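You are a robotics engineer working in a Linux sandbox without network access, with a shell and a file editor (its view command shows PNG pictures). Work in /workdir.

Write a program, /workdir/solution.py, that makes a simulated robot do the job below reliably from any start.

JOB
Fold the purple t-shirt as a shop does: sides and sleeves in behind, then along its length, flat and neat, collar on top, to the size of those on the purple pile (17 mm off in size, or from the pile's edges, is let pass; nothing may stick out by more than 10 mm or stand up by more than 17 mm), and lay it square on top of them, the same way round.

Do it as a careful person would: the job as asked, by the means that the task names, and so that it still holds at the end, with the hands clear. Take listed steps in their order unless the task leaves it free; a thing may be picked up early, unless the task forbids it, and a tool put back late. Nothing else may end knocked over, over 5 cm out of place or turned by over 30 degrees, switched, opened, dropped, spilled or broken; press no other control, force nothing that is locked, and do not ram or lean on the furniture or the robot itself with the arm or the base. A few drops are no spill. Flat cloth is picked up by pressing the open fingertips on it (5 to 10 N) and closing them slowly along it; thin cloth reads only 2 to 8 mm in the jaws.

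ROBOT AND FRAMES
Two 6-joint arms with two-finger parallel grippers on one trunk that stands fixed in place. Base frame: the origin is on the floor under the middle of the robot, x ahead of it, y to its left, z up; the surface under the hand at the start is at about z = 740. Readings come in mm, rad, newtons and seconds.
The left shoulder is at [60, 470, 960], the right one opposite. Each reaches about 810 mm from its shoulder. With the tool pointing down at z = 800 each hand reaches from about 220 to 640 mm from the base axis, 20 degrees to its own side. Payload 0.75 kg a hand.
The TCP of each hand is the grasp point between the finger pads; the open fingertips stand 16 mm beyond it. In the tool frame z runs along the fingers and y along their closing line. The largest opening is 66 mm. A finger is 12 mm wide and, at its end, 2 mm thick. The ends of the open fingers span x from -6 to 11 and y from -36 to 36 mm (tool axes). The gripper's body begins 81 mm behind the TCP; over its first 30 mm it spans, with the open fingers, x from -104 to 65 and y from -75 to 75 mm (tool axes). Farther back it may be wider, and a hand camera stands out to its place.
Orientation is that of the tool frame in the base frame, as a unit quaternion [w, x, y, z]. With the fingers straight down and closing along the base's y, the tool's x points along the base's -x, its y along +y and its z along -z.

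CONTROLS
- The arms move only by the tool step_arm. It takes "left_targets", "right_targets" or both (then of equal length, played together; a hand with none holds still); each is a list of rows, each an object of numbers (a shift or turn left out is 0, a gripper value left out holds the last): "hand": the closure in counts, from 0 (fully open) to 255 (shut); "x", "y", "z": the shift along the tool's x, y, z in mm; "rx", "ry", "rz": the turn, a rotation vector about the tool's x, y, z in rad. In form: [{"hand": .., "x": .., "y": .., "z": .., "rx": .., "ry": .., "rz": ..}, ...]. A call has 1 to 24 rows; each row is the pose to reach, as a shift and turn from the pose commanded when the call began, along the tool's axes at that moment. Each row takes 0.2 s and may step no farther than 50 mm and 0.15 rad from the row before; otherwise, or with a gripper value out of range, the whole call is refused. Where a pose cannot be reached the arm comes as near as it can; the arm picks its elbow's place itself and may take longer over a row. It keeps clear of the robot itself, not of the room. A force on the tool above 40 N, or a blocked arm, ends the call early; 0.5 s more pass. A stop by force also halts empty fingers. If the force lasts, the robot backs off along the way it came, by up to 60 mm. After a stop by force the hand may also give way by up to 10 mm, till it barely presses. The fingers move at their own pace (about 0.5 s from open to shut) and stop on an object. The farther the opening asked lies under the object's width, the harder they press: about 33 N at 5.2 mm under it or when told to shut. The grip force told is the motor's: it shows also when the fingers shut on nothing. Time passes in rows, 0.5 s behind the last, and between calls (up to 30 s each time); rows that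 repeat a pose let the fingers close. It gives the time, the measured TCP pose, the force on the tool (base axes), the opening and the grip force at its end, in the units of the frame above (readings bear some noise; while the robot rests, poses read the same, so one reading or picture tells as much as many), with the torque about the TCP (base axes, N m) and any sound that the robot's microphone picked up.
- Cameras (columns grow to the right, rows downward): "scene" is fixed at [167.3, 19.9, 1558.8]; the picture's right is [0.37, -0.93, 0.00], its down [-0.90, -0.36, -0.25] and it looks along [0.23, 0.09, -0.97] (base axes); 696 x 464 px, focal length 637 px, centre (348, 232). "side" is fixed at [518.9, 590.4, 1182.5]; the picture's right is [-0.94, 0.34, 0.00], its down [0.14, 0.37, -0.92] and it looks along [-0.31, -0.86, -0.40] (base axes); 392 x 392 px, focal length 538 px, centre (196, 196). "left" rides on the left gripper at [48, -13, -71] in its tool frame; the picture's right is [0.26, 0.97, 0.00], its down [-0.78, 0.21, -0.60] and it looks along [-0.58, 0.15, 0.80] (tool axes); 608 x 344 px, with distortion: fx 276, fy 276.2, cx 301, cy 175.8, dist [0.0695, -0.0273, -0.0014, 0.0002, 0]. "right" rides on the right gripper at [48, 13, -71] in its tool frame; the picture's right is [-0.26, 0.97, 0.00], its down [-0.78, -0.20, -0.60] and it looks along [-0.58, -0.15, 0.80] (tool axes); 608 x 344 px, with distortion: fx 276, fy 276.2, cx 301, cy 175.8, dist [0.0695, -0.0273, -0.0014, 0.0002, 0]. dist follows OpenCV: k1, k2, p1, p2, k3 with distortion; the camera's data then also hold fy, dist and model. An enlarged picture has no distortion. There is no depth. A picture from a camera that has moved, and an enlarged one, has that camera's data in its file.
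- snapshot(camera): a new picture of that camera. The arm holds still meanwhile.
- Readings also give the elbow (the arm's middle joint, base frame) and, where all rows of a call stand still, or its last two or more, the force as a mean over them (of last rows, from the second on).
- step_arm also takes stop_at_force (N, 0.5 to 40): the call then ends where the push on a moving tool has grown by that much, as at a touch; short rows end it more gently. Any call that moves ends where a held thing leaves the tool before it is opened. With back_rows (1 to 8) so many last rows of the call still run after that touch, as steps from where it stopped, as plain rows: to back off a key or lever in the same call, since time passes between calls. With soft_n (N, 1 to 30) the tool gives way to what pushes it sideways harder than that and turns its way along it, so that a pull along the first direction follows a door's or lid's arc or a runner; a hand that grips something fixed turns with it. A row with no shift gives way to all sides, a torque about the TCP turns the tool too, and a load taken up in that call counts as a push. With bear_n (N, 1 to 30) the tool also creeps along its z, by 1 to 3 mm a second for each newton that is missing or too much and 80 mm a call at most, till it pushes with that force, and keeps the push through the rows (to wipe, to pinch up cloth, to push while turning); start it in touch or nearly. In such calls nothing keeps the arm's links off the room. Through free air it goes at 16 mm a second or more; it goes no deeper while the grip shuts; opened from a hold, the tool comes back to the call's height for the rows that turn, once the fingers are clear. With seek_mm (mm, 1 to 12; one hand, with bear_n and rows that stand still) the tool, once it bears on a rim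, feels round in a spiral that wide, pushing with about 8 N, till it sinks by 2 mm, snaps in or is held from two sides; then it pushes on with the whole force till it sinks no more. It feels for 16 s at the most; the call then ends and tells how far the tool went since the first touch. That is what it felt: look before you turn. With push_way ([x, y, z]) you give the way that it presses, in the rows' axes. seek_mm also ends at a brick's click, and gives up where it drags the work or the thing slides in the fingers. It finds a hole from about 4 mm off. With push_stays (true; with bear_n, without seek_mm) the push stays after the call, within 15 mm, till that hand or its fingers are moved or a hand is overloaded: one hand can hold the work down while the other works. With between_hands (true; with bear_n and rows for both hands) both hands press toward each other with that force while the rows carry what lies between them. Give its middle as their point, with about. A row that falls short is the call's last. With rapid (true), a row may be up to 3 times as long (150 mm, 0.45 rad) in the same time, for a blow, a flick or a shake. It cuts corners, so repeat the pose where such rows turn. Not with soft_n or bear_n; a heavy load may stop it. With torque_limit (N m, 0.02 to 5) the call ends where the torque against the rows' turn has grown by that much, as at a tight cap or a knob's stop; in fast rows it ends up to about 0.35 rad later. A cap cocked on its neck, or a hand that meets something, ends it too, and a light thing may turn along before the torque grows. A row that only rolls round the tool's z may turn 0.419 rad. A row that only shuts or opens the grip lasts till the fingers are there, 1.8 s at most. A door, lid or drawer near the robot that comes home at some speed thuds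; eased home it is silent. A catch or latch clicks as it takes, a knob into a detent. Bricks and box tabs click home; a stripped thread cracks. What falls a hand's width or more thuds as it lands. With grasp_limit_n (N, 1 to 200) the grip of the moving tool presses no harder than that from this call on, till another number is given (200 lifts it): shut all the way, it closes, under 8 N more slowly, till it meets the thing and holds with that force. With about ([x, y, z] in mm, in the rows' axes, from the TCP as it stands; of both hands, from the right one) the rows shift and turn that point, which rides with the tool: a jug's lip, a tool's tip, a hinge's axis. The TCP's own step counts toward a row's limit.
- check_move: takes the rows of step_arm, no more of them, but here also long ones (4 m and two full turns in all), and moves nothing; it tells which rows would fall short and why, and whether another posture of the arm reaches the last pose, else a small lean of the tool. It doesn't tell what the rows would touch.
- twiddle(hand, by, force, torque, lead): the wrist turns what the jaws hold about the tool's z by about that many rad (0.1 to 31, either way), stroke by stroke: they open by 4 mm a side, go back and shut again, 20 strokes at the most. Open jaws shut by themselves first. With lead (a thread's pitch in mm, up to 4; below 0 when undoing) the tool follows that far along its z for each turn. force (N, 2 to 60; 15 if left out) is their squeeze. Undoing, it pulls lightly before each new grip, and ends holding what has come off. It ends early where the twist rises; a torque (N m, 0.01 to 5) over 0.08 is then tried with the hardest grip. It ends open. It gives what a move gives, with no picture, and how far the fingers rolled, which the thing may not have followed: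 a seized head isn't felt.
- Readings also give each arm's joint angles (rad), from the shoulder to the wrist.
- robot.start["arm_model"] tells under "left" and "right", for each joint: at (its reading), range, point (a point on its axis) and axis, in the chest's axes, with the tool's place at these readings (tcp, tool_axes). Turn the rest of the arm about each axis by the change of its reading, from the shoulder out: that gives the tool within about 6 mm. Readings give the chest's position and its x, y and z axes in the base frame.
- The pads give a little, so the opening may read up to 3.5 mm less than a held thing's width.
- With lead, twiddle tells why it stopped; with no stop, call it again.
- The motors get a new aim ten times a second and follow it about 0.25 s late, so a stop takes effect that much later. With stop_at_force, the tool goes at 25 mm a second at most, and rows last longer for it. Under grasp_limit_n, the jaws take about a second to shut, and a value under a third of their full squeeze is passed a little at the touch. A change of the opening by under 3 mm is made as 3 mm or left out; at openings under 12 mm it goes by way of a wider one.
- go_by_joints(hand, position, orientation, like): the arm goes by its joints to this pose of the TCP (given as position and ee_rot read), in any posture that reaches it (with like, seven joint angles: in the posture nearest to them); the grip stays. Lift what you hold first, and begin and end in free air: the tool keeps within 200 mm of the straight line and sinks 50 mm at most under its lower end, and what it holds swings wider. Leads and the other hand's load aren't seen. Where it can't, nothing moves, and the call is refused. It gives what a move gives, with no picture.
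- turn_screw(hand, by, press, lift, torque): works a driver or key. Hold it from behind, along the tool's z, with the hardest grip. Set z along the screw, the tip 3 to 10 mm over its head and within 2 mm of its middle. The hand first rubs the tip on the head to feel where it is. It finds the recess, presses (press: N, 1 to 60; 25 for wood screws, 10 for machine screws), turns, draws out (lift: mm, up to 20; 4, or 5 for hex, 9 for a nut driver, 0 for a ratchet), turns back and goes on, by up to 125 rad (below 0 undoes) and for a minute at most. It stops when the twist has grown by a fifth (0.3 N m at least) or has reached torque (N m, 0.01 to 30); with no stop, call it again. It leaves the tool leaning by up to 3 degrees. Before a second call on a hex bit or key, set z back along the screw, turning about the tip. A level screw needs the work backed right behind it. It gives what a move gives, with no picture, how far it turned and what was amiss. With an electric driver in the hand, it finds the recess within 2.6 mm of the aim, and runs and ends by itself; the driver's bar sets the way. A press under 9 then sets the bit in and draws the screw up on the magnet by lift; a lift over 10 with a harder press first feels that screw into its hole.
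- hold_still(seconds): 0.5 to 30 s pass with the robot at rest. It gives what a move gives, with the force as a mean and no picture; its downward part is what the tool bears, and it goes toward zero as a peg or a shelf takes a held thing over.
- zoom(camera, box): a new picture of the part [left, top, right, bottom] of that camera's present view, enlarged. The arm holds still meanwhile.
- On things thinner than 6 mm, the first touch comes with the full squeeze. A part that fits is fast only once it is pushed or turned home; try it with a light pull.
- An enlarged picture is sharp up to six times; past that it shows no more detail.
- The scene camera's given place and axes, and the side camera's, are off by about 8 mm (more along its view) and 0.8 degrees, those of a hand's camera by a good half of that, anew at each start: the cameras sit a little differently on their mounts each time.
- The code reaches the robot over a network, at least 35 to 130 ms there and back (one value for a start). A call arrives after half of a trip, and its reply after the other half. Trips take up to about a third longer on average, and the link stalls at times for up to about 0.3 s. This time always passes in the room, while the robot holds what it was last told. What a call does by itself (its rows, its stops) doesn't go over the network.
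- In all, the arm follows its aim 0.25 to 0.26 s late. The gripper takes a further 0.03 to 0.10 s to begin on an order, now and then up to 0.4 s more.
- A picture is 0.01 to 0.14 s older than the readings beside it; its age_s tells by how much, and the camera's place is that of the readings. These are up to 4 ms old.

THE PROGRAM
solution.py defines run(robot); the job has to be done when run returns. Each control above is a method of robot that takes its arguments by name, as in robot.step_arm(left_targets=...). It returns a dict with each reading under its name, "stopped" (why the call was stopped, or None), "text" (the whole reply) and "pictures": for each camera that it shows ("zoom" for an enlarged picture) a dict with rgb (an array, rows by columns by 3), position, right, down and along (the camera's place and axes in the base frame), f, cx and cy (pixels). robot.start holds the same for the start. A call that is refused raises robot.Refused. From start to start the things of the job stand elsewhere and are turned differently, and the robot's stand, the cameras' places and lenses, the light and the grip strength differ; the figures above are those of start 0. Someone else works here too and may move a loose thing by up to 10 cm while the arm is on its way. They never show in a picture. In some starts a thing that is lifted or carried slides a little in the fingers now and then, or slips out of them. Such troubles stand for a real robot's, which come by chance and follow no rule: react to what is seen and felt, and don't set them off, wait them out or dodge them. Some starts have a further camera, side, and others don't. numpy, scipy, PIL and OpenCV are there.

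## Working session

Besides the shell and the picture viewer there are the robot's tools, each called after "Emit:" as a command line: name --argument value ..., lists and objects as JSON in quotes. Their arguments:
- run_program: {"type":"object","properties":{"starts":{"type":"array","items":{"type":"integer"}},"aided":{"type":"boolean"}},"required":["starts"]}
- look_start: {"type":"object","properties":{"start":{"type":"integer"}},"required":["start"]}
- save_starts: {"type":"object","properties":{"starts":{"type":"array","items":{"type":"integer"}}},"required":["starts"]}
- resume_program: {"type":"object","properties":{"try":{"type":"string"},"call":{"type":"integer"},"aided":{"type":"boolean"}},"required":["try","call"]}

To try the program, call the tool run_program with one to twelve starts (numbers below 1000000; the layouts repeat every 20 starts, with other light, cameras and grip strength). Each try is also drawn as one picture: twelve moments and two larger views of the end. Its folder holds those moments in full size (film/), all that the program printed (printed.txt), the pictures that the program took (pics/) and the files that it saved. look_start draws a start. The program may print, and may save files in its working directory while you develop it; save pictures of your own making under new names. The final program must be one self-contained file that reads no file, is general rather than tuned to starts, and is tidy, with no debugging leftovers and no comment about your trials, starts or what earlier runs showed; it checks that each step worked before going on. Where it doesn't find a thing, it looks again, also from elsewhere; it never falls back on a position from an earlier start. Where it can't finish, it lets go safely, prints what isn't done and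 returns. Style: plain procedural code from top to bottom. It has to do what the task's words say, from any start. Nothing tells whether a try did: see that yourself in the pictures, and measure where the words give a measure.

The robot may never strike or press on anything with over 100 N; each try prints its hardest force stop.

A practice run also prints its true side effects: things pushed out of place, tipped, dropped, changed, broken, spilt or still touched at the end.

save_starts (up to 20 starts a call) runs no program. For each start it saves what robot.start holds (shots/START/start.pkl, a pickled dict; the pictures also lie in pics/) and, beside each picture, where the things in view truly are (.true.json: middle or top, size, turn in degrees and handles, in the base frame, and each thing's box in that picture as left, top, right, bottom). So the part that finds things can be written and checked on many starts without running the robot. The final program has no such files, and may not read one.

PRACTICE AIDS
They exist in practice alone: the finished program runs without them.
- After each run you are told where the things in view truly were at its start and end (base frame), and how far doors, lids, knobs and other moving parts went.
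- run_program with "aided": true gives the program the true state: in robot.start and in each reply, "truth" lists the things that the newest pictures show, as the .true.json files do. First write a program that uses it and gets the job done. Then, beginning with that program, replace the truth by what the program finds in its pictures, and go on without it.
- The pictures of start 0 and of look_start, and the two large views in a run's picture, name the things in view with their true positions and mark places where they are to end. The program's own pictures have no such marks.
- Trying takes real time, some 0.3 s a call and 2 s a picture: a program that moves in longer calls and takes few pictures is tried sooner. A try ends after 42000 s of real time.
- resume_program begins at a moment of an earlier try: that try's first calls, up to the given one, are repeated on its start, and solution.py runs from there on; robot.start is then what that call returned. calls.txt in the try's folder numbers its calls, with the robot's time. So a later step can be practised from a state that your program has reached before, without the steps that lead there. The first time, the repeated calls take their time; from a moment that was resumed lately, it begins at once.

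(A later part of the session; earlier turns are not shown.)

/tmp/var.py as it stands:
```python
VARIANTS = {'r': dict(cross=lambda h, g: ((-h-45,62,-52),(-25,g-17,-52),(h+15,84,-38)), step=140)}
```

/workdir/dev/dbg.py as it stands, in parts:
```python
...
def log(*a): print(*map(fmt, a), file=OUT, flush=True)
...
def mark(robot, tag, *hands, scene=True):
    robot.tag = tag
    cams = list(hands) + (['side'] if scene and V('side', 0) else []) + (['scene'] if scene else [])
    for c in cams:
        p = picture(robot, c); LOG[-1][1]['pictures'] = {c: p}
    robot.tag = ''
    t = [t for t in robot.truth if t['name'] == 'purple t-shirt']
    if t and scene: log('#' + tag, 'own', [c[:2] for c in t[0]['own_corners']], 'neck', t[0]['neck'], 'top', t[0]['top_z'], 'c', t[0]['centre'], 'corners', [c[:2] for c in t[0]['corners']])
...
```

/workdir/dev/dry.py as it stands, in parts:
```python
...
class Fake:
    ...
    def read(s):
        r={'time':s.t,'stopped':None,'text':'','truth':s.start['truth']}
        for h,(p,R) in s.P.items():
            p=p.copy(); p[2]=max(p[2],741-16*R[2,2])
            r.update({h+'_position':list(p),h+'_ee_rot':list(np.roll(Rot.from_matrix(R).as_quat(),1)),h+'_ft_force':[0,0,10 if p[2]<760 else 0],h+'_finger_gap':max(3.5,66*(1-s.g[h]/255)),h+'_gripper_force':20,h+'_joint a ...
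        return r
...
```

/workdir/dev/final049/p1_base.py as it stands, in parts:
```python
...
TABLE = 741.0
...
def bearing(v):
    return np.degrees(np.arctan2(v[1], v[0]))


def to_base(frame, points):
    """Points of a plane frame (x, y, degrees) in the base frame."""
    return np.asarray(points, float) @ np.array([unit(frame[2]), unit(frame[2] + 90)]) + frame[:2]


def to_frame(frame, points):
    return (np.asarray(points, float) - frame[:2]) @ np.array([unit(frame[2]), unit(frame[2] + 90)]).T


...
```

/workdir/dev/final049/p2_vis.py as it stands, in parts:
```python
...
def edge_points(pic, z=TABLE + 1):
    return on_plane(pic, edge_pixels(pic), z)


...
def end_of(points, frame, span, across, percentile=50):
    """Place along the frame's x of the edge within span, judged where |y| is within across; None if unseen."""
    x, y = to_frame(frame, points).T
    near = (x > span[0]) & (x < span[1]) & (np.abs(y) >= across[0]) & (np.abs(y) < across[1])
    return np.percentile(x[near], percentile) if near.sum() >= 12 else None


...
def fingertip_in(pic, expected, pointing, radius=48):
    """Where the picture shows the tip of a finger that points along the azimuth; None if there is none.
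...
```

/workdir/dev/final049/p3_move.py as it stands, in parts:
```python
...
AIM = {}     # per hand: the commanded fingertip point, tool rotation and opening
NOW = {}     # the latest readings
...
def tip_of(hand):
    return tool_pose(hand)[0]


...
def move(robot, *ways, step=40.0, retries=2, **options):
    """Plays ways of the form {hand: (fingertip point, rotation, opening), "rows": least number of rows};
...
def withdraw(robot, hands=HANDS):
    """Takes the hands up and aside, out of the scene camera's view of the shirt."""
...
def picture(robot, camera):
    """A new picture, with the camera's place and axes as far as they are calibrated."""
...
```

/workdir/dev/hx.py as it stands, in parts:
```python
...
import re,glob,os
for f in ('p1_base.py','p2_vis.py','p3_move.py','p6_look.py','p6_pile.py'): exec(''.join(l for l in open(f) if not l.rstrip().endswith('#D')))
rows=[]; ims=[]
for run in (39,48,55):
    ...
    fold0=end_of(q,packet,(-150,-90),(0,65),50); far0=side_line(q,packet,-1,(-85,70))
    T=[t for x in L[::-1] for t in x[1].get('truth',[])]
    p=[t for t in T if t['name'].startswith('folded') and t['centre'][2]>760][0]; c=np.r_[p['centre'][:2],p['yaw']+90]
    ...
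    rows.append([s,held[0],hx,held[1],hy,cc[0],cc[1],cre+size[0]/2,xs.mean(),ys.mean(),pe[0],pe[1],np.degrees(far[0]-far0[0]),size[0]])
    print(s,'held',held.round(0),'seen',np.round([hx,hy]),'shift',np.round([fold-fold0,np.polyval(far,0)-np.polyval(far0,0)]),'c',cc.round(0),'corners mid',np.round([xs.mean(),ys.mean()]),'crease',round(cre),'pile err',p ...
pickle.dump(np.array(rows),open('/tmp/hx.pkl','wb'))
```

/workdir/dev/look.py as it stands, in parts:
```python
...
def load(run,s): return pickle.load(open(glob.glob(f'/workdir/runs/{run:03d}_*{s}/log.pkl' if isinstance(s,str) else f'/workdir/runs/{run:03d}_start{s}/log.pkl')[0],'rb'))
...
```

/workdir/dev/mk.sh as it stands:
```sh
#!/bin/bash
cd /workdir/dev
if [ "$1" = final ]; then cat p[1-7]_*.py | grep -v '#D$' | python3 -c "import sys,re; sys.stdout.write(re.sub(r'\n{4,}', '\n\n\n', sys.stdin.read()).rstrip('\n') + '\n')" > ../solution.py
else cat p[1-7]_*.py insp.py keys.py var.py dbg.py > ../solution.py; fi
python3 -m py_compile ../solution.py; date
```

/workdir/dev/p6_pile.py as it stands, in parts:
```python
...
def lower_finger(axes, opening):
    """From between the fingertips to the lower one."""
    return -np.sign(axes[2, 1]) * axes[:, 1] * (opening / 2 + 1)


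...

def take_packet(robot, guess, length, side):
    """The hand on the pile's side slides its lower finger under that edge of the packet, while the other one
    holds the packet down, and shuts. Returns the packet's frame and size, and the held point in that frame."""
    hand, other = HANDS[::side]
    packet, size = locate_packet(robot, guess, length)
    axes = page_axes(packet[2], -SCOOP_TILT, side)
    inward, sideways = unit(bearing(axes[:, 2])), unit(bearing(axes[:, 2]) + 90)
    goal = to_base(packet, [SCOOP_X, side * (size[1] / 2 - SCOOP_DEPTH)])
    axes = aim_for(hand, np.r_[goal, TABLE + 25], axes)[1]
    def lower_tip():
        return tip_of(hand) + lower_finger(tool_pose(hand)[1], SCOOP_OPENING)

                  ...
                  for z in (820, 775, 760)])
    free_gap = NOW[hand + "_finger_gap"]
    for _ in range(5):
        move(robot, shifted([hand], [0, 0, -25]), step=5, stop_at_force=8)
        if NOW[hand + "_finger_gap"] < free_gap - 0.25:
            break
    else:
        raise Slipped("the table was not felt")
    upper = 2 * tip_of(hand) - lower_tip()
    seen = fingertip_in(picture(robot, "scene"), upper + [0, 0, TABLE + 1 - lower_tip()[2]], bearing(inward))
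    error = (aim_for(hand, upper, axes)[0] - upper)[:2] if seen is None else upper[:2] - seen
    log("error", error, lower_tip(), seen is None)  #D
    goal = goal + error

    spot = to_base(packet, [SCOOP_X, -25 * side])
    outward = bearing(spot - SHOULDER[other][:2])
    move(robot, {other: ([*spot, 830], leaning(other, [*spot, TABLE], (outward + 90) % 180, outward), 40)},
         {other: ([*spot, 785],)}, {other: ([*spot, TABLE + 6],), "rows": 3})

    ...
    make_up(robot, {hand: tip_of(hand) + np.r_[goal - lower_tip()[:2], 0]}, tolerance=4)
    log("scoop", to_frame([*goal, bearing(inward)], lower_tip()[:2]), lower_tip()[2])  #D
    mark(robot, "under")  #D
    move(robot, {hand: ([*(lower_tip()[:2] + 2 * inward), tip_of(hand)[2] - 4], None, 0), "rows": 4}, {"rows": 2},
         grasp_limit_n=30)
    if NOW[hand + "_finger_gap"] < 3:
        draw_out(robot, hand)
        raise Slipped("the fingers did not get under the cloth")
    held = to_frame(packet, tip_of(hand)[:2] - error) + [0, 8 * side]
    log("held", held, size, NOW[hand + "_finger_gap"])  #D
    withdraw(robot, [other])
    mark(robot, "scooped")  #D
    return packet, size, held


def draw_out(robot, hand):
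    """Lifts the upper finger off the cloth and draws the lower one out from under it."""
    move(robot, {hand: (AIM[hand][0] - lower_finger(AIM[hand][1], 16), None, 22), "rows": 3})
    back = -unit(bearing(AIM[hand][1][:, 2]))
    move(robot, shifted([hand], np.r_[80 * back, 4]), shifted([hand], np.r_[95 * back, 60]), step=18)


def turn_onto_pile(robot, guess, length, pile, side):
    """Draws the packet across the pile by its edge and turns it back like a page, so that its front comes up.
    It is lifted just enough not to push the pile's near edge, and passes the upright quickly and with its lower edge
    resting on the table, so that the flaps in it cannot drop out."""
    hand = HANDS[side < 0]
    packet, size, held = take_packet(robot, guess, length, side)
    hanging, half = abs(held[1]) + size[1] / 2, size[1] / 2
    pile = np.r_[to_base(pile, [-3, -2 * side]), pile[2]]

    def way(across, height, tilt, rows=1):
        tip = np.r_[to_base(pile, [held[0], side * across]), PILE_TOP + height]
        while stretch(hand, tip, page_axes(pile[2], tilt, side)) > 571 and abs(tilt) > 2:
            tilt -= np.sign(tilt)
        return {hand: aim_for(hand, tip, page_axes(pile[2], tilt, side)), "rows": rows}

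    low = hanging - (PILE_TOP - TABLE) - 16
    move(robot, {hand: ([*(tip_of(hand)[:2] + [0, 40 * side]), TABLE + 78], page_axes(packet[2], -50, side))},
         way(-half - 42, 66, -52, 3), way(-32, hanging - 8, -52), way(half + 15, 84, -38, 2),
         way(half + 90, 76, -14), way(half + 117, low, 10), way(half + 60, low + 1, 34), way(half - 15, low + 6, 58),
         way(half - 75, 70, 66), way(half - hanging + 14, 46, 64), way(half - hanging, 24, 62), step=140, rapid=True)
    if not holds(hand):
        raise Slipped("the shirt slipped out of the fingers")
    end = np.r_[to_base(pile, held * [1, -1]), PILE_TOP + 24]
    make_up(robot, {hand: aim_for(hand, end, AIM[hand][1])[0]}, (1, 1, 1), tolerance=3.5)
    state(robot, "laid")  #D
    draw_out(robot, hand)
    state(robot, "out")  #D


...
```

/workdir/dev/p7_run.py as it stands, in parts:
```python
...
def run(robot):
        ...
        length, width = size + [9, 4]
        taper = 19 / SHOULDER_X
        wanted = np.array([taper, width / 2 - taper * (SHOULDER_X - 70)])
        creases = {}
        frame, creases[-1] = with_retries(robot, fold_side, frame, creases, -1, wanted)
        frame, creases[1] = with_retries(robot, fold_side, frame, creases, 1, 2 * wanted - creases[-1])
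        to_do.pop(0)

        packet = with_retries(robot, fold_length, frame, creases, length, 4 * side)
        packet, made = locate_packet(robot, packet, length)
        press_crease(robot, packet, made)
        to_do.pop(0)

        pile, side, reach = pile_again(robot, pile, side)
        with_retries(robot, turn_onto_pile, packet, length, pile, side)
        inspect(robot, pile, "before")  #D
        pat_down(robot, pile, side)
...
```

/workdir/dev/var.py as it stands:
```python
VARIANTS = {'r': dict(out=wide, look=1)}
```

```bash
cd /workdir/dev; cat p4_side.py p5_len.py
```

```text
# ---------------------------------------------------------------- folding the sides in

HEM_X = 244.0        # nearest that an upright hand may come to the robot's trunk
PINCH_Y = 74.0       # a hem corner this far across is in reach of the other side's upright hand
FOLD_AT = {-1: (244.0, -33.0), 1: (250.0, 17.0)}   # where the middle of the hem lies while that side is folded


def slide(robot, hand, point, shift, closing):
    """Presses the open fingertips on the shirt and slides it over the table."""
    way = shift / np.linalg.norm(shift)
    far = max((point, point + shift), key=lambda p: np.linalg.norm(p - SHOULDER[hand][:2]))
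    outward = bearing(far - SHOULDER[hand][:2])
    if np.linalg.norm(far - SHOULDER[hand][:2]) > 565:
        closing = outward + 90
    axes = leaning(hand, [*far, TABLE - 6], closing % 180, outward)
    move(robot, {hand: ([*point, 800], axes, 66)}, {hand: ([*point, 762],)},
         {hand: ([*point, TABLE + 3 - 8 * give(hand, point)],), "rows": 3})
    start = tip_of(hand)
    move(robot, shifted([hand], np.r_[shift + 18 * way, 0]), step=22)
    make_up(robot, {hand: start + np.r_[shift + 3 * way, 0]}, tolerance=7)
    move(robot, shifted([hand], np.r_[-12 * way, 30]), shifted([hand], np.r_[-20 * way, 90]))
    withdraw(robot, [hand])


def pinch(robot, grips, thickness=0.7):
    """Pinches up the cloth at its edge: one fingertip on the cloth, the other on the table beside it.
    A grip has the place on the edge, the closing azimuth (outward), a depth, and functions that find the place
    among edge points and give the hand's rotation there. Returns how far from where it was expected each was found."""
    def middle(grip, place):
        return place + unit(grip["outward"]) * (5 - grip["depth"] / 2)

    def look_from_above(places, height):
        move(robot, *[{hand: ([*middle(g, places[hand]), z], g["axes"](places[hand]), 66) for hand, g in grips.items()}
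                      for z in (height, 768)])
        found = {hand: g["find"](edge_points(picture(robot, hand))) for hand, g in grips.items()}
        if any(place is None for place in found.values()):
            raise Slipped("the shirt's edge was not where it seemed to be")
        return found

    offsets, found = {}, {hand: g["place"] for hand, g in grips.items()}
    for attempt in range(3):
        # A soft arm sinks when it moves sideways, so a large correction is made from higher up.
        expected, found = found, look_from_above(found, 795 if attempt else 815)
        if max(np.linalg.norm(found[hand] - expected[hand]) for hand in grips) > 10:
            found = look_from_above(found, 800)
        offsets = {**{hand: found[hand] - g["place"] for hand, g in grips.items()}, **offsets}
        spots = {hand: middle(g, found[hand]) for hand, g in grips.items()}
        move(robot, {**{hand: ([*spots[hand], 756], None, g["depth"] + 10) for hand, g in grips.items()}, "rows": 3})
        soft = {hand: give(hand, spot) for hand, spot in spots.items()}
        top = TABLE + 2 * thickness
        move(robot, {**{hand: ([*(AIM[hand][0][:2] + spot - tip_of(hand)[:2]), top - 11 * soft[hand]],)
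                        for hand, spot in spots.items()}, "rows": 3})

        # The fingertips press by as much as the arm stays above its aim.
        lack = {hand: 4 + (8 + 2 * attempt) * soft[hand] - (tip_of(hand) - AIM[hand][0])[2] for hand in grips}
        lack = {hand: min(mm, 10) if mm > 0 else min(mm + 4, 0) for hand, mm in lack.items()}
        if max(map(abs, lack.values())) > 1.5:
            move(robot, {hand: (AIM[hand][0] - [0, 0, mm],) for hand, mm in lack.items()})
        move(robot, {**{hand: (AIM[hand][0] - np.r_[unit(g["outward"]) * (g["depth"] / 4 + 1.5), 0], None, 0)
                        for hand, g in grips.items()}, "rows": 4}, {"rows": 2}, grasp_limit_n=30)
        grips = {hand: {**g, "depth": g["depth"] + 3} for hand, g in grips.items()
                 if NOW[hand + "_finger_gap"] < (0.7 if attempt else thickness)}
        if not grips:
            return offsets
        log("again", *grips)  #D
        opened = {hand: (AIM[hand][0] + [0, 0, 10], None, g["depth"] + 10) for hand, g in grips.items()}
        move(robot, {**opened, "rows": 3}, shifted(grips, [0, 0, 45]))
    raise Slipped("a pinch came up empty")


def let_go(robot, hands, way):
    """Opens the jaws a little and takes them off the cloth, along the way and up."""
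    near, far = {}, {}
    for hand in hands:
        tip, axes, _ = AIM[hand]
        near[hand] = (tip + np.r_[3 * way, 12], None, 24)
        clear = tip + np.r_[12 * way, 80]
        inward = (SHOULDER[hand] - clear) * [1, 1, 0]
        far[hand] = (clear + inward / np.linalg.norm(inward) * np.clip(stretch(hand, clear, axes) - 574, 0, 30),)
    move(robot, {**near, "rows": 2}, {**far, "rows": 3})


def bring_in_reach(robot, frame, creases, side):
    """Slides the shirt until the hand from the other side can pinch this side's hem corner.
    Returns the shirt's frame, the corners of its hem and sleeve on this side, and whether each is in view."""
    for slides in range(4):
        frame, points = locate_shirt(robot, creases, frame)
        corners, in_view = shirt_corners(points, frame, side)
        shift = np.array([HEM_X, side * PINCH_Y]) - corners[0]
        if (-24 < shift[0] < 12 and -10 < side * shift[1] < 40) or slides == 3:
            return frame, corners, in_view
        shift = np.array([max(shift[0], min(shift[0] + 15, 0)), shift[1] - 5 * side * bool(creases)])

        # Cloth buckles when it is pushed, so the fingers pull on the part that leads.
        if creases:
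            flap = to_base(frame, [225, side * (50 - np.polyval(creases[-side], 225))])
            slide(robot, HANDS[side > 0], flap, shift, 90 + frame[2])
        else:
            ahead = to_base(frame, [235, 0]) + 135 * unit(bearing(shift))
            slide(robot, HANDS[side > 0], ahead, shift, bearing(shift))
        frame = frame + [*shift, 0]
        mark(robot, "slid")  #D


def flap_ways(lifts, shares):
    """Ways along arches; each lift has its two ends (fingertip points), the rotations there and a relative height."""
    ways = []
    for share in shares:
        done, way = (1 - np.cos(np.pi * share)) / 2, {}
        for hand, (start, end, first, last, height) in lifts.items():
            span = np.linalg.norm((end - start)[:2])
            rise = min(height * span / 2 * np.sin(np.pi * share), 8 + 1.3 * span * done)
            way[hand] = (start + done * (end - start) + [0, 0, rise], blend(first, last, done))
        ways.append(way)
    return ways


def fold_side(robot, frame, creases, side, wanted):
    """Folds one side with its sleeve onto the back, along the wanted line |y|(x). The hand of that side
    takes the sleeve, the other one the hem. Returns the shirt's frame and the crease as they came out."""
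    def beside_flap(points):
        return side * points[:, 1] < 55

    sleeve, hem = HANDS[::side]
    mirror = np.array([1, side])
    frame, corners, in_view = bring_in_reach(robot, frame, creases, side)
    turn = side * frame[2]
    grips = {hem: dict(place=corners[0], find=lambda points: corner_near(points, corners[0], side * (135 + turn)),
                       outward=side * (120 + turn), depth=25, axes=lambda _: facing(120 + turn, side=side)),
             sleeve: dict(place=corners[1], find=lambda points: corner_near(points, corners[1], side * (75 + turn)),
                          outward=side * (75 + turn), depth=16,
                          axes=lambda place: leaning(sleeve, [*place, 730], 75 + turn, turn - 15, side=side))}
    offsets = pinch(robot, grips)
    offsets = {hem: offsets[hem] * in_view[0], sleeve: offsets[sleeve] * in_view[1]}
    held = {hem: HEM_CORNER - 23 * unit(120), sleeve: SLEEVE_CORNER - 14 * unit(75)}

    # Draw the shirt toward this side, from where both hands reach the whole way over.
    frame = np.array([FOLD_AT[side][0], FOLD_AT[side][1] - 7 * side, 1.1 * side])
    starts = {hand: np.r_[to_base(frame, held[hand] * mirror) + 0.7 * offsets[hand], 750] for hand in grips}
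    starts[sleeve][0] += 6
    starts[hem][0] = max(starts[hem][0], FOLD_AT[side][0] + 7)
    log('starts', *starts.values())  #D
    first = {hem: leaning(hem, starts[hem], 95, 95, side=side), sleeve: facing(75, 22, 72, side=side)}
    move(robot, {hand: ([*tip_of(hand)[:2], 750],) for hand in grips},
         {hand: (starts[hand], first[hand]) for hand in grips}, step=28)
    make_up(robot, starts)
    if not all(holds(hand) for hand in grips):
        raise Slipped("the cloth slipped out of the fingers")
    frame, _ = locate_shirt(robot, creases, frame, beside_flap)
    mark(robot, "dragged")  #D

    # Each held point goes to its mirror image in the crease, with some spare for the cloth's slack.
    ends = {}
    for hand, spare, z in ((hem, 1, 759), (sleeve, 14, 764)) if creases else ((hem, -3, 759), (sleeve, 16.5, 760)):
        x, y = held[hand]
        now = tip_of(hand)[:2]
        across = side * (2 * (np.polyval(wanted, x) + spare) - y) - to_frame(frame, now - 0.5 * offsets[hand])[1]
        ends[hand] = np.r_[now + across * unit(frame[2] + 90) + abs(across) * wanted[0] * 0.7 * unit(frame[2]), z]
    last = {hem: leaning(hem, ends[hem], 85, 93, least=25, side=side),
            sleeve: leaning(sleeve, ends[sleeve], 85, -32, least=15, side=side)}
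    lifts = {hand: (starts[hand] - [0, 0, 4], ends[hand], first[hand], last[hand], height)
             for hand, height in ((hem, 0.85), (sleeve, 0.75))}
    ways = flap_ways(lifts, np.arange(13) / 12)
    move(robot, *ways[1:], step=30)
    if not all(holds(hand) for hand in grips):
        move(robot, *ways[-2::-1], step=30)
        raise Slipped("the cloth slipped out of the fingers")
    mark(robot, "fixed")  #D
    let_go(robot, grips, np.array([0, -side]))
    withdraw(robot)
    frame, points = locate_shirt(robot, creases, frame, beside_flap)
    crease = side_line(points, frame, side, (10, 420))
    mark(robot, "side")  #D
    if crease is None or abs(np.polyval(crease - wanted, 150)) > 25:
        raise Failed("a side did not stay folded")
    log("folded", np.polyval(crease, [0, 215, 430]), np.polyval(wanted, [0, 215, 430]))  #D
    return frame, crease



# ---------------------------------------------------------------- folding it along its length

STRIP = 439.0        # from the hem to the collar's tips, once the sides are folded in
HEM_DEPTH = 38.0     # how far the inner finger stands on the cloth when the hem is pinched
HEM_INSET = 25.0     # how far from the side's crease it is pinched
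HEM_HELD = 29.0      # how far from the hem's edge the jaws then hold it
DRAWN_TO = 150.0     # the hem is drawn this near, over the robot's trunk, to bring the collar in reach


def hem_grip(frame, half, side):
    """A pinch on the hem, in the middle of that side's flap; the hand leans outward to make room for the other."""
    def find(points):
        edge = side_line(points, frame, side, (8, 70), (half - 24, half + 24))
        if edge is None:
            return None
        y = np.polyval(edge, 30) - HEM_INSET
        x = end_of(points[side * to_frame(frame, points)[:, 1] > 0], frame, (-26, 26), (y - 14, y + 14))
        log("hem", side, x, y, half - 27)  #D
        return None if x is None else to_base(frame, [x, side * y])

    closing = 150 + side * frame[2]
    return dict(place=to_base(frame, [0, side * (half - HEM_INSET)]), find=find, outward=side * closing,
                depth=HEM_DEPTH, axes=lambda _: facing(closing, 30, closing + 90, side=side))


def hem_axes(turn, side, forward):
    """Rotation of a hand that carries the hem, its wrist tipped toward the collar by so many degrees."""
    return (Rot.from_euler("yz", [forward, turn], degrees=True).as_matrix()
            @ facing(175, 30 + forward / 3, 265, side=side))


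def locate_strip(robot, frame, creases):
    """Frame (the middle of the hem) and half width at the hem of the shirt with its sides folded in."""
    frame, points = locate_shirt(robot, creases, frame)
    seen = middle_line(points, frame, (30, 400))
    hem = seen and end_of(points, seen[0], (-40, 50), (0, 75))
    if hem is None:
        raise Failed("the sides do not lie folded in")
    frame, half = seen
    log("strip", frame, np.polyval(half, [0, 215, 430]) * 2, hem)  #D
    return np.r_[to_base(frame, [hem, 0]), frame[2]], np.polyval(half, 30)


def fold_length(robot, frame, creases, length, offset):
    """Takes the hem with both hands, draws the shirt closer and lays the hem behind the collar, offset to one side.
    Returns about where the packet lies: its middle and the direction of its collar."""
    frame, half = locate_strip(robot, frame, creases)
    offsets = pinch(robot, {hand: hem_grip(frame, half, side) for hand, side in SIGN.items()}, 3.0)
    held = {hand: to_frame(frame, tip_of(hand)[:2] - offsets[hand]) for hand in HANDS}
    log("held", *held.values(), *offsets.values())  #D
    short = np.clip(2 * (length + 12) - STRIP, 20, 55)
    free = (STRIP - short) / 2 + 4 - HEM_HELD
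    apex = TABLE + 0.87 * free

    def way(x, z, forward):
        sideways = offset * max(forward, 0) / 15
        return {hand: ([*(to_base(frame, [x, held[hand][1] + 6 * side + sideways]) + 0.7 * offsets[hand]), z],
                       hem_axes(frame[2], side, forward)) for hand, side in SIGN.items()}

    back = to_frame(frame, [DRAWN_TO, frame[1]])[0]
    move(robot, shifted(HANDS, [6, 0, 35]), way(HEM_HELD + 10, TABLE + 0.7 * free, -5), way(0, apex - 10, -5), step=30)
    move(robot, way(back, apex, -5), step=30)
    mark(robot, "drawn")  #D
    points = scene_edges(robot, TABLE + 5)
    expected = back + STRIP - 0.53 * free
    collar = collar_of(points, frame, expected, 60) or expected
    frame = (middle_line(points, frame, (collar - 170, collar - 35)) or [frame])[0]
    collar = collar_of(points, frame, collar) or collar
    log("drawn", frame, collar, expected, len(points))  #D

    end = collar - short - HEM_HELD
    foot = end - free
    move(robot, way(foot, apex, 0), step=30)
    move(robot, *[way(foot + share * free, TABLE + 22 + height * (apex - TABLE - 22), 15 * share)
                  for share, height in ((0.25, 0.92), (0.55, 0.64), (0.8, 0.32), (1, 0))], step=25)
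    make_up(robot, {hand: pose[0] for hand, pose in way(end, TABLE + 22, 15).items()}, (1, 1, 1), tolerance=4)
    move(robot, {**{hand: (AIM[hand][0] + [0, 0, 3], None, 24) for hand in HANDS}, "rows": 2})
    move(robot, way(end + 25, AIM["left"][0][2] + 6, 6), way(end + 15, 850, 0), step=20)
    withdraw(robot)
    return np.r_[to_base(frame, [collar - length / 2, 0]), frame[2]]


def locate_packet(robot, guess, length):
    """Frame and size of the folded shirt on the table."""
    box = np.array([(-1, -1), (-1, 1), (1, 1), (1, -1)]) * [length / 2, 90]
    for attempt in range(3):
        pic = picture(robot, "scene")
        if attempt:
            guess = search_shape(pic, box, TABLE + 8, guess[2] + np.arange(-24, 25, 4), around=guess[:2])
        found = measure_packet(edge_points(pic, TABLE + 8), guess, length)
        if found:
            mark(robot, "packet")  #D
            log("packet", *found)  #D
            return found
        stand_aside(robot, attempt)
    raise Failed("the fold along the length did not come out")


def press_crease(robot, packet, size):
    """Sets the springy fold along the length by pressing the open fingertips on it, from end to end."""
    for hand, side in SIGN.items():
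        for across in (size[1] / 2 - 27, 21):
            spot = to_base(packet, [9 - size[0] / 2, side * across])
            axes = leaning(hand, [*spot, TABLE], 90 + packet[2], bearing(spot - SHOULDER[hand][:2]))
            move(robot, {hand: ([*spot, 805], axes, 32)}, {hand: ([*spot, 785],)},
                 {hand: ([*spot, TABLE + 4 - 9 * give(hand, spot)],), "rows": 3}, {"rows": 1},
                 {hand: ([*spot, 805],), "rows": 2})
        withdraw(robot, [hand])
```

```bash
cd /workdir/dev; python3 hx.py; python3 - <<'EOF'
import pickle,numpy as np
R=pickle.load(open('/tmp/hx.pkl','rb'))
s,h0,hx,h1,hy,cx,cy,cre,xm,ym,px,py,rot,Ln=R.T
ok=~np.isin(s,[402,417])
print('x: centre resid old', np.std((cx)[ok]), 'new', np.std((cx+(hx-h0))[ok]), np.mean((cx+(hx-h0))[ok]), 'alt sign',np.std((cx-(hx-h0))[ok]))
print('x: crease resid old', np.mean(cre[ok]),np.std(cre[ok]), 'new',np.mean((cre+(hx-h0))[ok]), np.std((cre+(hx-h0))[ok]))
print('y: old', np.mean(ym[ok]), np.std(ym[ok]), 'cy', np.mean(cy[ok]), np.std(cy[ok]), 'new', np.mean((ym-(hy-h1))[ok]), np.std((ym-(hy-h1))[ok]), np.mean((hy-h1)[ok]))
EOF
```

```text
200 held [15. 52.] seen [13. 42.] shift [ 2. -0.] c [-5.  5.] corners mid [-5.  7.] crease -104 pile err [-3.  5.] L 227.4
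202 held [12. 49.] seen [15. 40.] shift [ 4. -5.] c [ -9. -20.] corners mid [ -7. -15.] crease -108 pile err [ 16. -11.] L 240.6
203 held [12. 43.] seen [14. 33.] shift [ 3. -2.] c [ -27. -104.] corners mid [ -19. -100.] crease -115 pile err [ -2. -87.] L 236.3
204 held [11. 49.] seen [10. 38.] shift [1. 1.] c [-2. -3.] corners mid [-3. -6.] crease -94 pile err [-2. -5.] L 220.5
206 held [14. 45.] seen [13. 33.] shift [ 4. -3.] c [-18. -89.] corners mid [-15. -93.] crease -105 pile err [-11. -80.] L 221.5
207 held [13. 45.] seen [ 5. 36.] shift [ 8. -3.] c [ -1. -12.] corners mid [-3. -7.] crease -101 pile err [6. 3.] L 231.6
209 held [16. 50.] seen [12. 40.] shift [ 3. -0.] c [-4. -2.] corners mid [-3.  0.] crease -101 pile err [2. 4.] L 229.5
211 held [14. 49.] seen [17. 41.] shift [ 4. -3.] c [-7.  3.] corners mid [0. 9.] crease -93 pile err [-1.  6.] L 233.6
213 held [13. 48.] seen [ 9. 32.] shift [ 5. -7.] c [-4. -6.] corners mid [-0. -4.] crease -95 pile err [ 5. -2.] L 225.9
215 held [10. 50.] seen [10. 39.] shift [ 3. -2.] c [-7. -5.] corners mid [-5. -2.] crease -106 pile err [1. 3.] L 237.0
217 held [11. 45.] seen [ 8. 35.] shift [ 6. -3.] c [-15. -77.] corners mid [-16. -75.] crease -108 pile err [ -8. -63.] L 228.5
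202 held [11. 47.] seen [15. 38.] shift [ 2. -3.] c [-13.   3.] corners mid [-6.  5.] crease -113 pile err [18.  1.] L 245.1
203 held [11. 45.] seen [15. 38.] shift [ 3. -0.] c [-21.  -3.] corners mid [-16.  -1.] crease -121 pile err [ 7. 11.] L 244.8
206 held [11. 45.] seen [10. 32.] shift [ 3. -5.] c [-11. -11.] corners mid [-9. -7.] crease -106 pile err [-4. -3.] L 231.7
208 held [ 8. 46.] seen [ 8. 36.] shift [ 5. -5.] c [-10.  -5.] corners mid [-7. -5.] crease -104 pile err [-1. -2.] L 236.3
217 held [13. 41.] seen [12. 33.] shift [ 2. -0.] c [-14.  -1.] corners mid [-9.  4.] crease -109 pile err [-4. -2.] L 236.3
221 held [12. 47.] seen [10. 36.] shift [ 3. -0.] c [-9. -4.] corners mid [-5. -3.] crease -106 pile err [6. 0.] L 237.1
225 held [13. 46.] seen [11. 38.] shift [3. 0.] c [-10.  -2.] corners mid [-7.  0.] crease -109 pile err [3. 1.] L 238.2
230 held [11. 46.] seen [ 9. 37.] shift [ 5. -1.] c [-11.   2.] corners mid [-7.  4.] crease -111 pile err [ 4. 11.] L 240.6
232 held [13. 44.] seen [11. 35.] shift [ 3. -1.] c [ -9. -14.] corners mid [ -9. -10.] crease -110 pile err [  0. -12.] L 231.0
234 held [12. 46.] seen [ 3. 40.] shift [9. 0.] c [-1.  1.] corners mid [1. 4.] crease -100 pile err [ 7. -9.] L 239.3
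236 held [13. 44.] seen [12. 36.] shift [ 4. -0.] c [-9. -6.] corners mid [-8. -5.] crease -110 pile err [ 5. -6.] L 231.6
238 held [ 9. 48.] seen [ 8. 37.] shift [ 4. -3.] c [-8. -1.] corners mid [-7.  0.] crease -107 pile err [  2. -10.] L 234.0
402 held [11. 41.] seen [12. 30.] shift [ 5. -4.] c [-16. -33.] corners mid [-11. -28.] crease -119 pile err [10.  3.] L 242.8
403 held [12. 44.] seen [17. 37.] shift [ 2. -1.] c [-17.  -0.] corners mid [-11.   3.] crease -118 pile err [ 7. 10.] L 247.3
406 held [11. 42.] seen [10. 30.] shift [ 2. -2.] c [-12.  -7.] corners mid [-10.  -6.] crease -112 pile err [-5. -2.] L 234.7
409 held [12. 43.] seen [11. 34.] shift [ 4. -3.] c [-9. -4.] corners mid [-2. -4.] crease -103 pile err [2. 3.] L 236.7
412 held [10. 43.] seen [ 8. 30.] shift [ 5. -4.] c [-8. -6.] corners mid [-4. -0.] crease -109 pile err [ 1. -5.] L 238.5
413 held [12. 47.] seen [ 8. 36.] shift [ 7. -5.] c [-2.  1.] corners mid [2. 4.] crease -103 pile err [10. -1.] L 241.2
414 held [14. 42.] seen [11. 32.] shift [ 8. -5.] c [-5. -2.] corners mid [-0.  3.] crease -107 pile err [ 7. -8.] L 246.5
415 held [17. 49.] seen [ 1. 37.] shift [ 4. -1.] c [10. -3.] corners mid [12. -1.] crease -91 pile err [2. 6.] L 241.7
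416 held [15. 38.] seen [14. 27.] shift [ 4. -0.] c [-9. -4.] corners mid [-7. -2.] crease -109 pile err [ 1. -2.] L 231.1
417 held [12. 44.] seen [10. 31.] shift [ 6. -7.] c [-16. -85.] corners mid [-14. -85.] crease -111 pile err [-3. -2.] L 232.7
418 held [10. 48.] seen [ 8. 37.] shift [ 3. -3.] c [-15.  14.] corners mid [-12.  13.] crease -113 pile err [-0.  7.] L 237.2
419 held [13. 41.] seen [15. 35.] shift [ 3. -0.] c [-14.  -0.] corners mid [-9.  5.] crease -115 pile err [11. -1.] L 241.1
x: centre resid old 6.569864225525588 new 4.51402706170833 -10.870227896600252 alt sign 9.809215545046754
x: crease resid old 11.261394166480644 5.964648338826649 new 9.68505929368471 4.8484698531111
y: old -8.589303908387421 26.319292760866876 cy -10.973520920347356 25.850030818410207 new 1.323791328212708 26.10781123024329 -9.913095236600128
```

```bash
cd /workdir/dev; python3 - <<'EOF'
import pickle,numpy as np
R=pickle.load(open('/tmp/hx.pkl','rb'))
s,h0,hx,h1,hy,cx,cy,cre,xm,ym,px,py,rot,Ln=R.T
ok=(np.abs(ym)<20)
print(ok.sum())
for name,v in (('ym',ym),('cy',cy)):
  print(name,'old',v[ok].mean().round(1),v[ok].std().round(1),'new',(v-(hy+10-h1))[ok].mean().round(1),(v-(hy+10-h1))[ok].std().round(1), 'half', (v-0.5*(hy+10-h1))[ok].std().round(1))
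for name,v in (('xm',xm),('cx',cx),('cre',cre-Ln/2)):
  print(name,'old',v[ok].mean().round(1),v[ok].std().round(1),'new',(v+(hx-h0))[ok].mean().round(1),(v+(hx-h0))[ok].std().round(1))
EOF
```

```text
30
ym old -0.5 5.8 new -0.7 5.6 half 5.6
cy old -3.1 6.0 new -3.2 6.0 half 6.0
xm old -5.2 5.2 new -6.8 3.7
cx old -8.2 5.7 new -9.9 3.2
cre old -106.3 6.8 new -107.9 5.5
```

```bash
cd /workdir/dev; python3 - <<'EOF'
import re
s=open('p6_pile.py').read()
s=s.replace('''def take_packet(robot, guess, length, side):''','''def held_along(robot, hand, packet, size, tip):
    """Where along the packet the jaws hold it. The scene camera shows their tip, expected at the given point,
    and how far the packet went along with the lower finger."""
    pic = picture(robot, "scene")
    seen = fingertip_in(pic, tip, bearing(AIM[hand][1][:, 2]), 36)
    fold = end_of(edge_points(pic, TABLE + 8), packet, (-150, -90), (0, 65), 35)
    expected = to_frame(packet, tip[:2])[0]
    if seen is None or fold is None:
        return expected
    return np.clip(to_frame(packet, seen)[0] - (fold + size[0] / 2), expected - 20, expected + 20)


def take_packet(robot, guess, length, side):''')
s=s.replace('''    upper = 2 * tip_of(hand) - lower_tip()
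    seen = fingertip_in(picture(robot, "scene"), upper + [0, 0, TABLE + 1 - lower_tip()[2]], bearing(inward))
''','''    upper, too_high = 2 * tip_of(hand) - lower_tip(), lower_tip()[2] - (TABLE + 1)
    seen = fingertip_in(picture(robot, "scene"), upper - [0, 0, too_high], bearing(inward))
''')
s=s.replace('''    held = to_frame(packet, tip_of(hand)[:2] - error) + [0, 8 * side]
    log("held", held, size, NOW[hand + "_finger_gap"])  #D
    withdraw(robot, [other])
    mark(robot, "scooped")  #D
    return packet, size, held
''','''    withdraw(robot, [other])
    tip = tip_of(hand) - [*error, too_high - 5]
    held = np.array([held_along(robot, hand, packet, size, tip), to_frame(packet, tip[:2])[1] + 8 * side])
    log("held", held, size, NOW[hand + "_finger_gap"], to_frame(packet, tip[:2])[0])  #D
    mark(robot, "scooped")  #D
    return packet, size, held
''')
s=s.replace('''    move(robot, {hand: (AIM[hand][0] - lower_finger(AIM[hand][1], 16), None, 22), "rows": 3})
''','''    move(robot, {hand: (AIM[hand][0] - lower_finger(AIM[hand][1], 40), None, 46), "rows": 4})
''')
s=s.replace('''"""Lifts the upper finger off the cloth and draws''','''"""Lifts the upper finger well off the cloth and draws''')
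s=s.replace("to_base(pile, [-3, -2 * side])","to_base(pile, [-3, -2 * side])")
open('p6_pile.py','w').write(s)
s=open('p7_run.py').read()
s=s.replace("4 * side)","side)")
open('p7_run.py','w').write(s)
EOF
python3 - <<'EOF'
import os
os.chdir('/workdir/dev')
src=open('hx.py').read()
src=src.replace("    T=[t for x","    f35=end_of(pts,packet,(-150,-90),(0,65),35); D.append([fold-fold0, f35+size[0]/2])\n    T=[t for x").replace("rows=[];","rows=[]; D=[];").replace("    print(s,'held'","    0 and print(s,'held'")
import sys; sys.path.insert(0,'.')
exec(src)
D=np.array(D); print(D.mean(0), D.std(0), (D[:,0]-D[:,1]).std())
EOF
```

```text
[4.07227894 3.79835136] [1.87628703 1.78343338] 0.6670905614913151
```

```bash
cd /workdir/dev; cat fin2.py; python3 fin2.py 55 403,406,409,412,413,414,416,419,418,415; cat vt.py
```

```text
#!/usr/bin/env python3
# fin2.py RUN s1,s2,... : rectified after-views of final-build runs with the pile's earlier outline (needs only pictures)
import sys, glob, json, re, cv2, numpy as np
src=open('/workdir/dev/final049/solution.py').read(); exec(src)
run=int(sys.argv[1]); starts=[int(s) for s in sys.argv[2].split(',')]
S=1.5; H=150
def rd(f):
    p=json.load(open(f[:-3]+'json')); p['rgb']=cv2.imread(f)[:,:,::-1].copy()
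    u,_,v=np.linalg.svd(np.array([p['right'],p['down'],p['along']],float).T); p['axes']=u@v; p['place']=np.array(p['position'],float)
    return p
def rect(p,fr,z):
    g=np.moveaxis(np.mgrid[H:-H:-1/S,H:-H:-1/S],0,2); P=np.c_[to_base(fr,g.reshape(-1,2)),np.full(g[...,0].size,z)]
    uv=project(p,P,p['place'],p['axes']).reshape(*g.shape).astype(np.float32)
    im=cv2.remap(p['rgb'],uv,None,cv2.INTER_CUBIC)[:,:,::-1].astype(np.float32)
    return np.clip(im*(225/np.percentile(im.max(2),85)),0,255).astype(np.uint8).copy()
def px(q): return np.round(np.c_[H-q[:,1],H-q[:,0]]*S).astype(int)
tiles=[]
for s in starts:
    fs=sorted(glob.glob(f'/workdir/runs/{run:03d}_start{s}/pics/*_left.png'))
    a=rd(fs[-1]); b=min((rd(f) for f in fs[-4:-1]),key=lambda p:np.linalg.norm(p['place']-a['place']))
    for p in (a,b):
        # the camera truly looks with the pile's middle about where it was aimed: level it by the pile's rectangle
        p['fingers']=np.zeros(p['rgb'].shape[:2],np.uint8)
        sh=shade_of(p); purple,wood=colour_masks(p,18)
    seen=pile_in(b,1); e0=on_plane(b,seen[0],PILE_EDGE); m=measure_packet(e0,seen[1])
    fr=m[0] if m else seen[1]
    sa=pile_in(a,1); e1=on_plane(a,sa[0],792)
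    q0,q1=to_frame(fr,e0),to_frame(fr,e1)
    def ext(q):
        f=lambda v,p: np.percentile(v,p) if len(v)>5 else np.nan
        return np.array([f(q[(abs(q[:,1])<75)&(q[:,0]>60),0],97),f(-q[(abs(q[:,1])<70)&(q[:,0]<-60),0],70),f(q[(abs(q[:,0])<90)&(q[:,1]>50),1],70),f(-q[(abs(q[:,0])<90)&(q[:,1]<-50),1],70)])
    print(s,'pile collar/crease/far/near',ext(q0).round(),'after',ext(q1).round(),'cam moved',np.linalg.norm(a['place']-b['place']).round(1))
    im=rect(a,fr,797)
    for u in px(q0): cv2.circle(im,tuple(map(int,u)),0,(0,255,0),-1)
    cv2.putText(im,str(s),(5,20),0,0.7,(0,255,255),2); tiles.append(im)
C=4 if len(tiles)>6 else (3 if len(tiles)>4 else 2)
while len(tiles)%C: tiles.append(np.zeros_like(tiles[0]))
cv2.imwrite('/workdir/pics/m.png',np.vstack([np.hstack(tiles[i:i+C]) for i in range(0,len(tiles),C)]))
403 pile collar/crease/far/near [126. 124. 102. 101.] after [122. 113.  99.  96.] cam moved 31.8
406 pile collar/crease/far/near [121. 120.  95. 100.] after [111. 117.  90.  96.] cam moved 31.3
409 pile collar/crease/far/near [120. 120.  98. 101.] after [112. 117.  97.  94.] cam moved 32.2
412 pile collar/crease/far/near [121. 122. 101.  99.] after [111. 119.  93.  97.] cam moved 35.1
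413 pile collar/crease/far/near [124. 125. 109. 108.] after [116. 118. 102. 103.] cam moved 29.6
414 pile collar/crease/far/near [124. 120.  98.  97.] after [123. 116.  93.  91.] cam moved 30.2
416 pile collar/crease/far/near [110. 110.  96.  95.] after [108. 108.  89.  92.] cam moved 30.4
419 pile collar/crease/far/near [119. 116. 101. 103.] after [120.  nan  98. 100.] cam moved 27.5
418 pile collar/crease/far/near [125. 121. 102. 104.] after [114. 117.  95.  99.] cam moved 29.0
415 pile collar/crease/far/near [123. 121. 101.  99.] after [113. 115.  98.  91.] cam moved 31.0
# vt.py RUN s1,s2,... [tag] : views from above, in the (final true) pile frame
from look import *
import sys,re
exec(open('p1_base.py').read())
run=int(sys.argv[1]); ims=[]; tag=sys.argv[3] if len(sys.argv)>3 else 'after'
for s in map(int,sys.argv[2].split(',')):
    L=load(run,s); T=[t for x in L[::-1] for t in x[1].get('truth',[])]
    p=[t for t in T if t['name'].startswith('folded') and t['centre'][2]>760][0]; c=np.r_[p['centre'][:2],p['yaw']+90]
    t=[t for t in T if t['name']=='purple t-shirt'][0]; I=lambda a:np.round(to_frame(c,np.array(a)[...,:2])).astype(int).tolist()
    print(s,'own',I(t['own_corners']),'neck',I(t['neck']),'top',t['top_z'],'c',I(t['centre']),t['centre'][2],'corners',I(t['corners']))
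    P=pics(L,tag,'left')
    if not P: continue
    im=bright(top(P[-1],c[0]-190,c[0]+190,c[1]-190,c[1]+190,1.2,797))
    M=cv2.getRotationMatrix2D((228,228),-c[2],1); ims.append(lab(cv2.warpAffine(im,M,(456,456))[43:413,43:413],s))
mont(ims,'../pics/m.png',370,4)
```

```bash
cd /workdir/dev; echo "VARIANTS = {}" > var.py; ./mk.sh; CL=3 timeout 500 python3 dry2.py 2 2>&1 | tail -15
```

```text
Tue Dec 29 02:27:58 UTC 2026
sol:931: RuntimeWarning: invalid value encountered in cast
start 2
  call 37 run>with_retries>fold_side left to [604. -30. 764.] err 0 jmargin 0.03 wrist 582 q6 0.39 clear 36
  call 38 run>with_retries>fold_side>let_go left to [593. -32. 844.] err 0 jmargin 0.04 wrist 583 q6 0.41 clear 42
  call 39 run>with_retries>fold_side>withdraw left to [280. 310. 950.] err 0 jmargin 0.35 wrist 543 q6 0.22 clear 116
Not done: laying it square on the pile (the shirt does not lie neatly on the pile).
 time 189 calls 102
```

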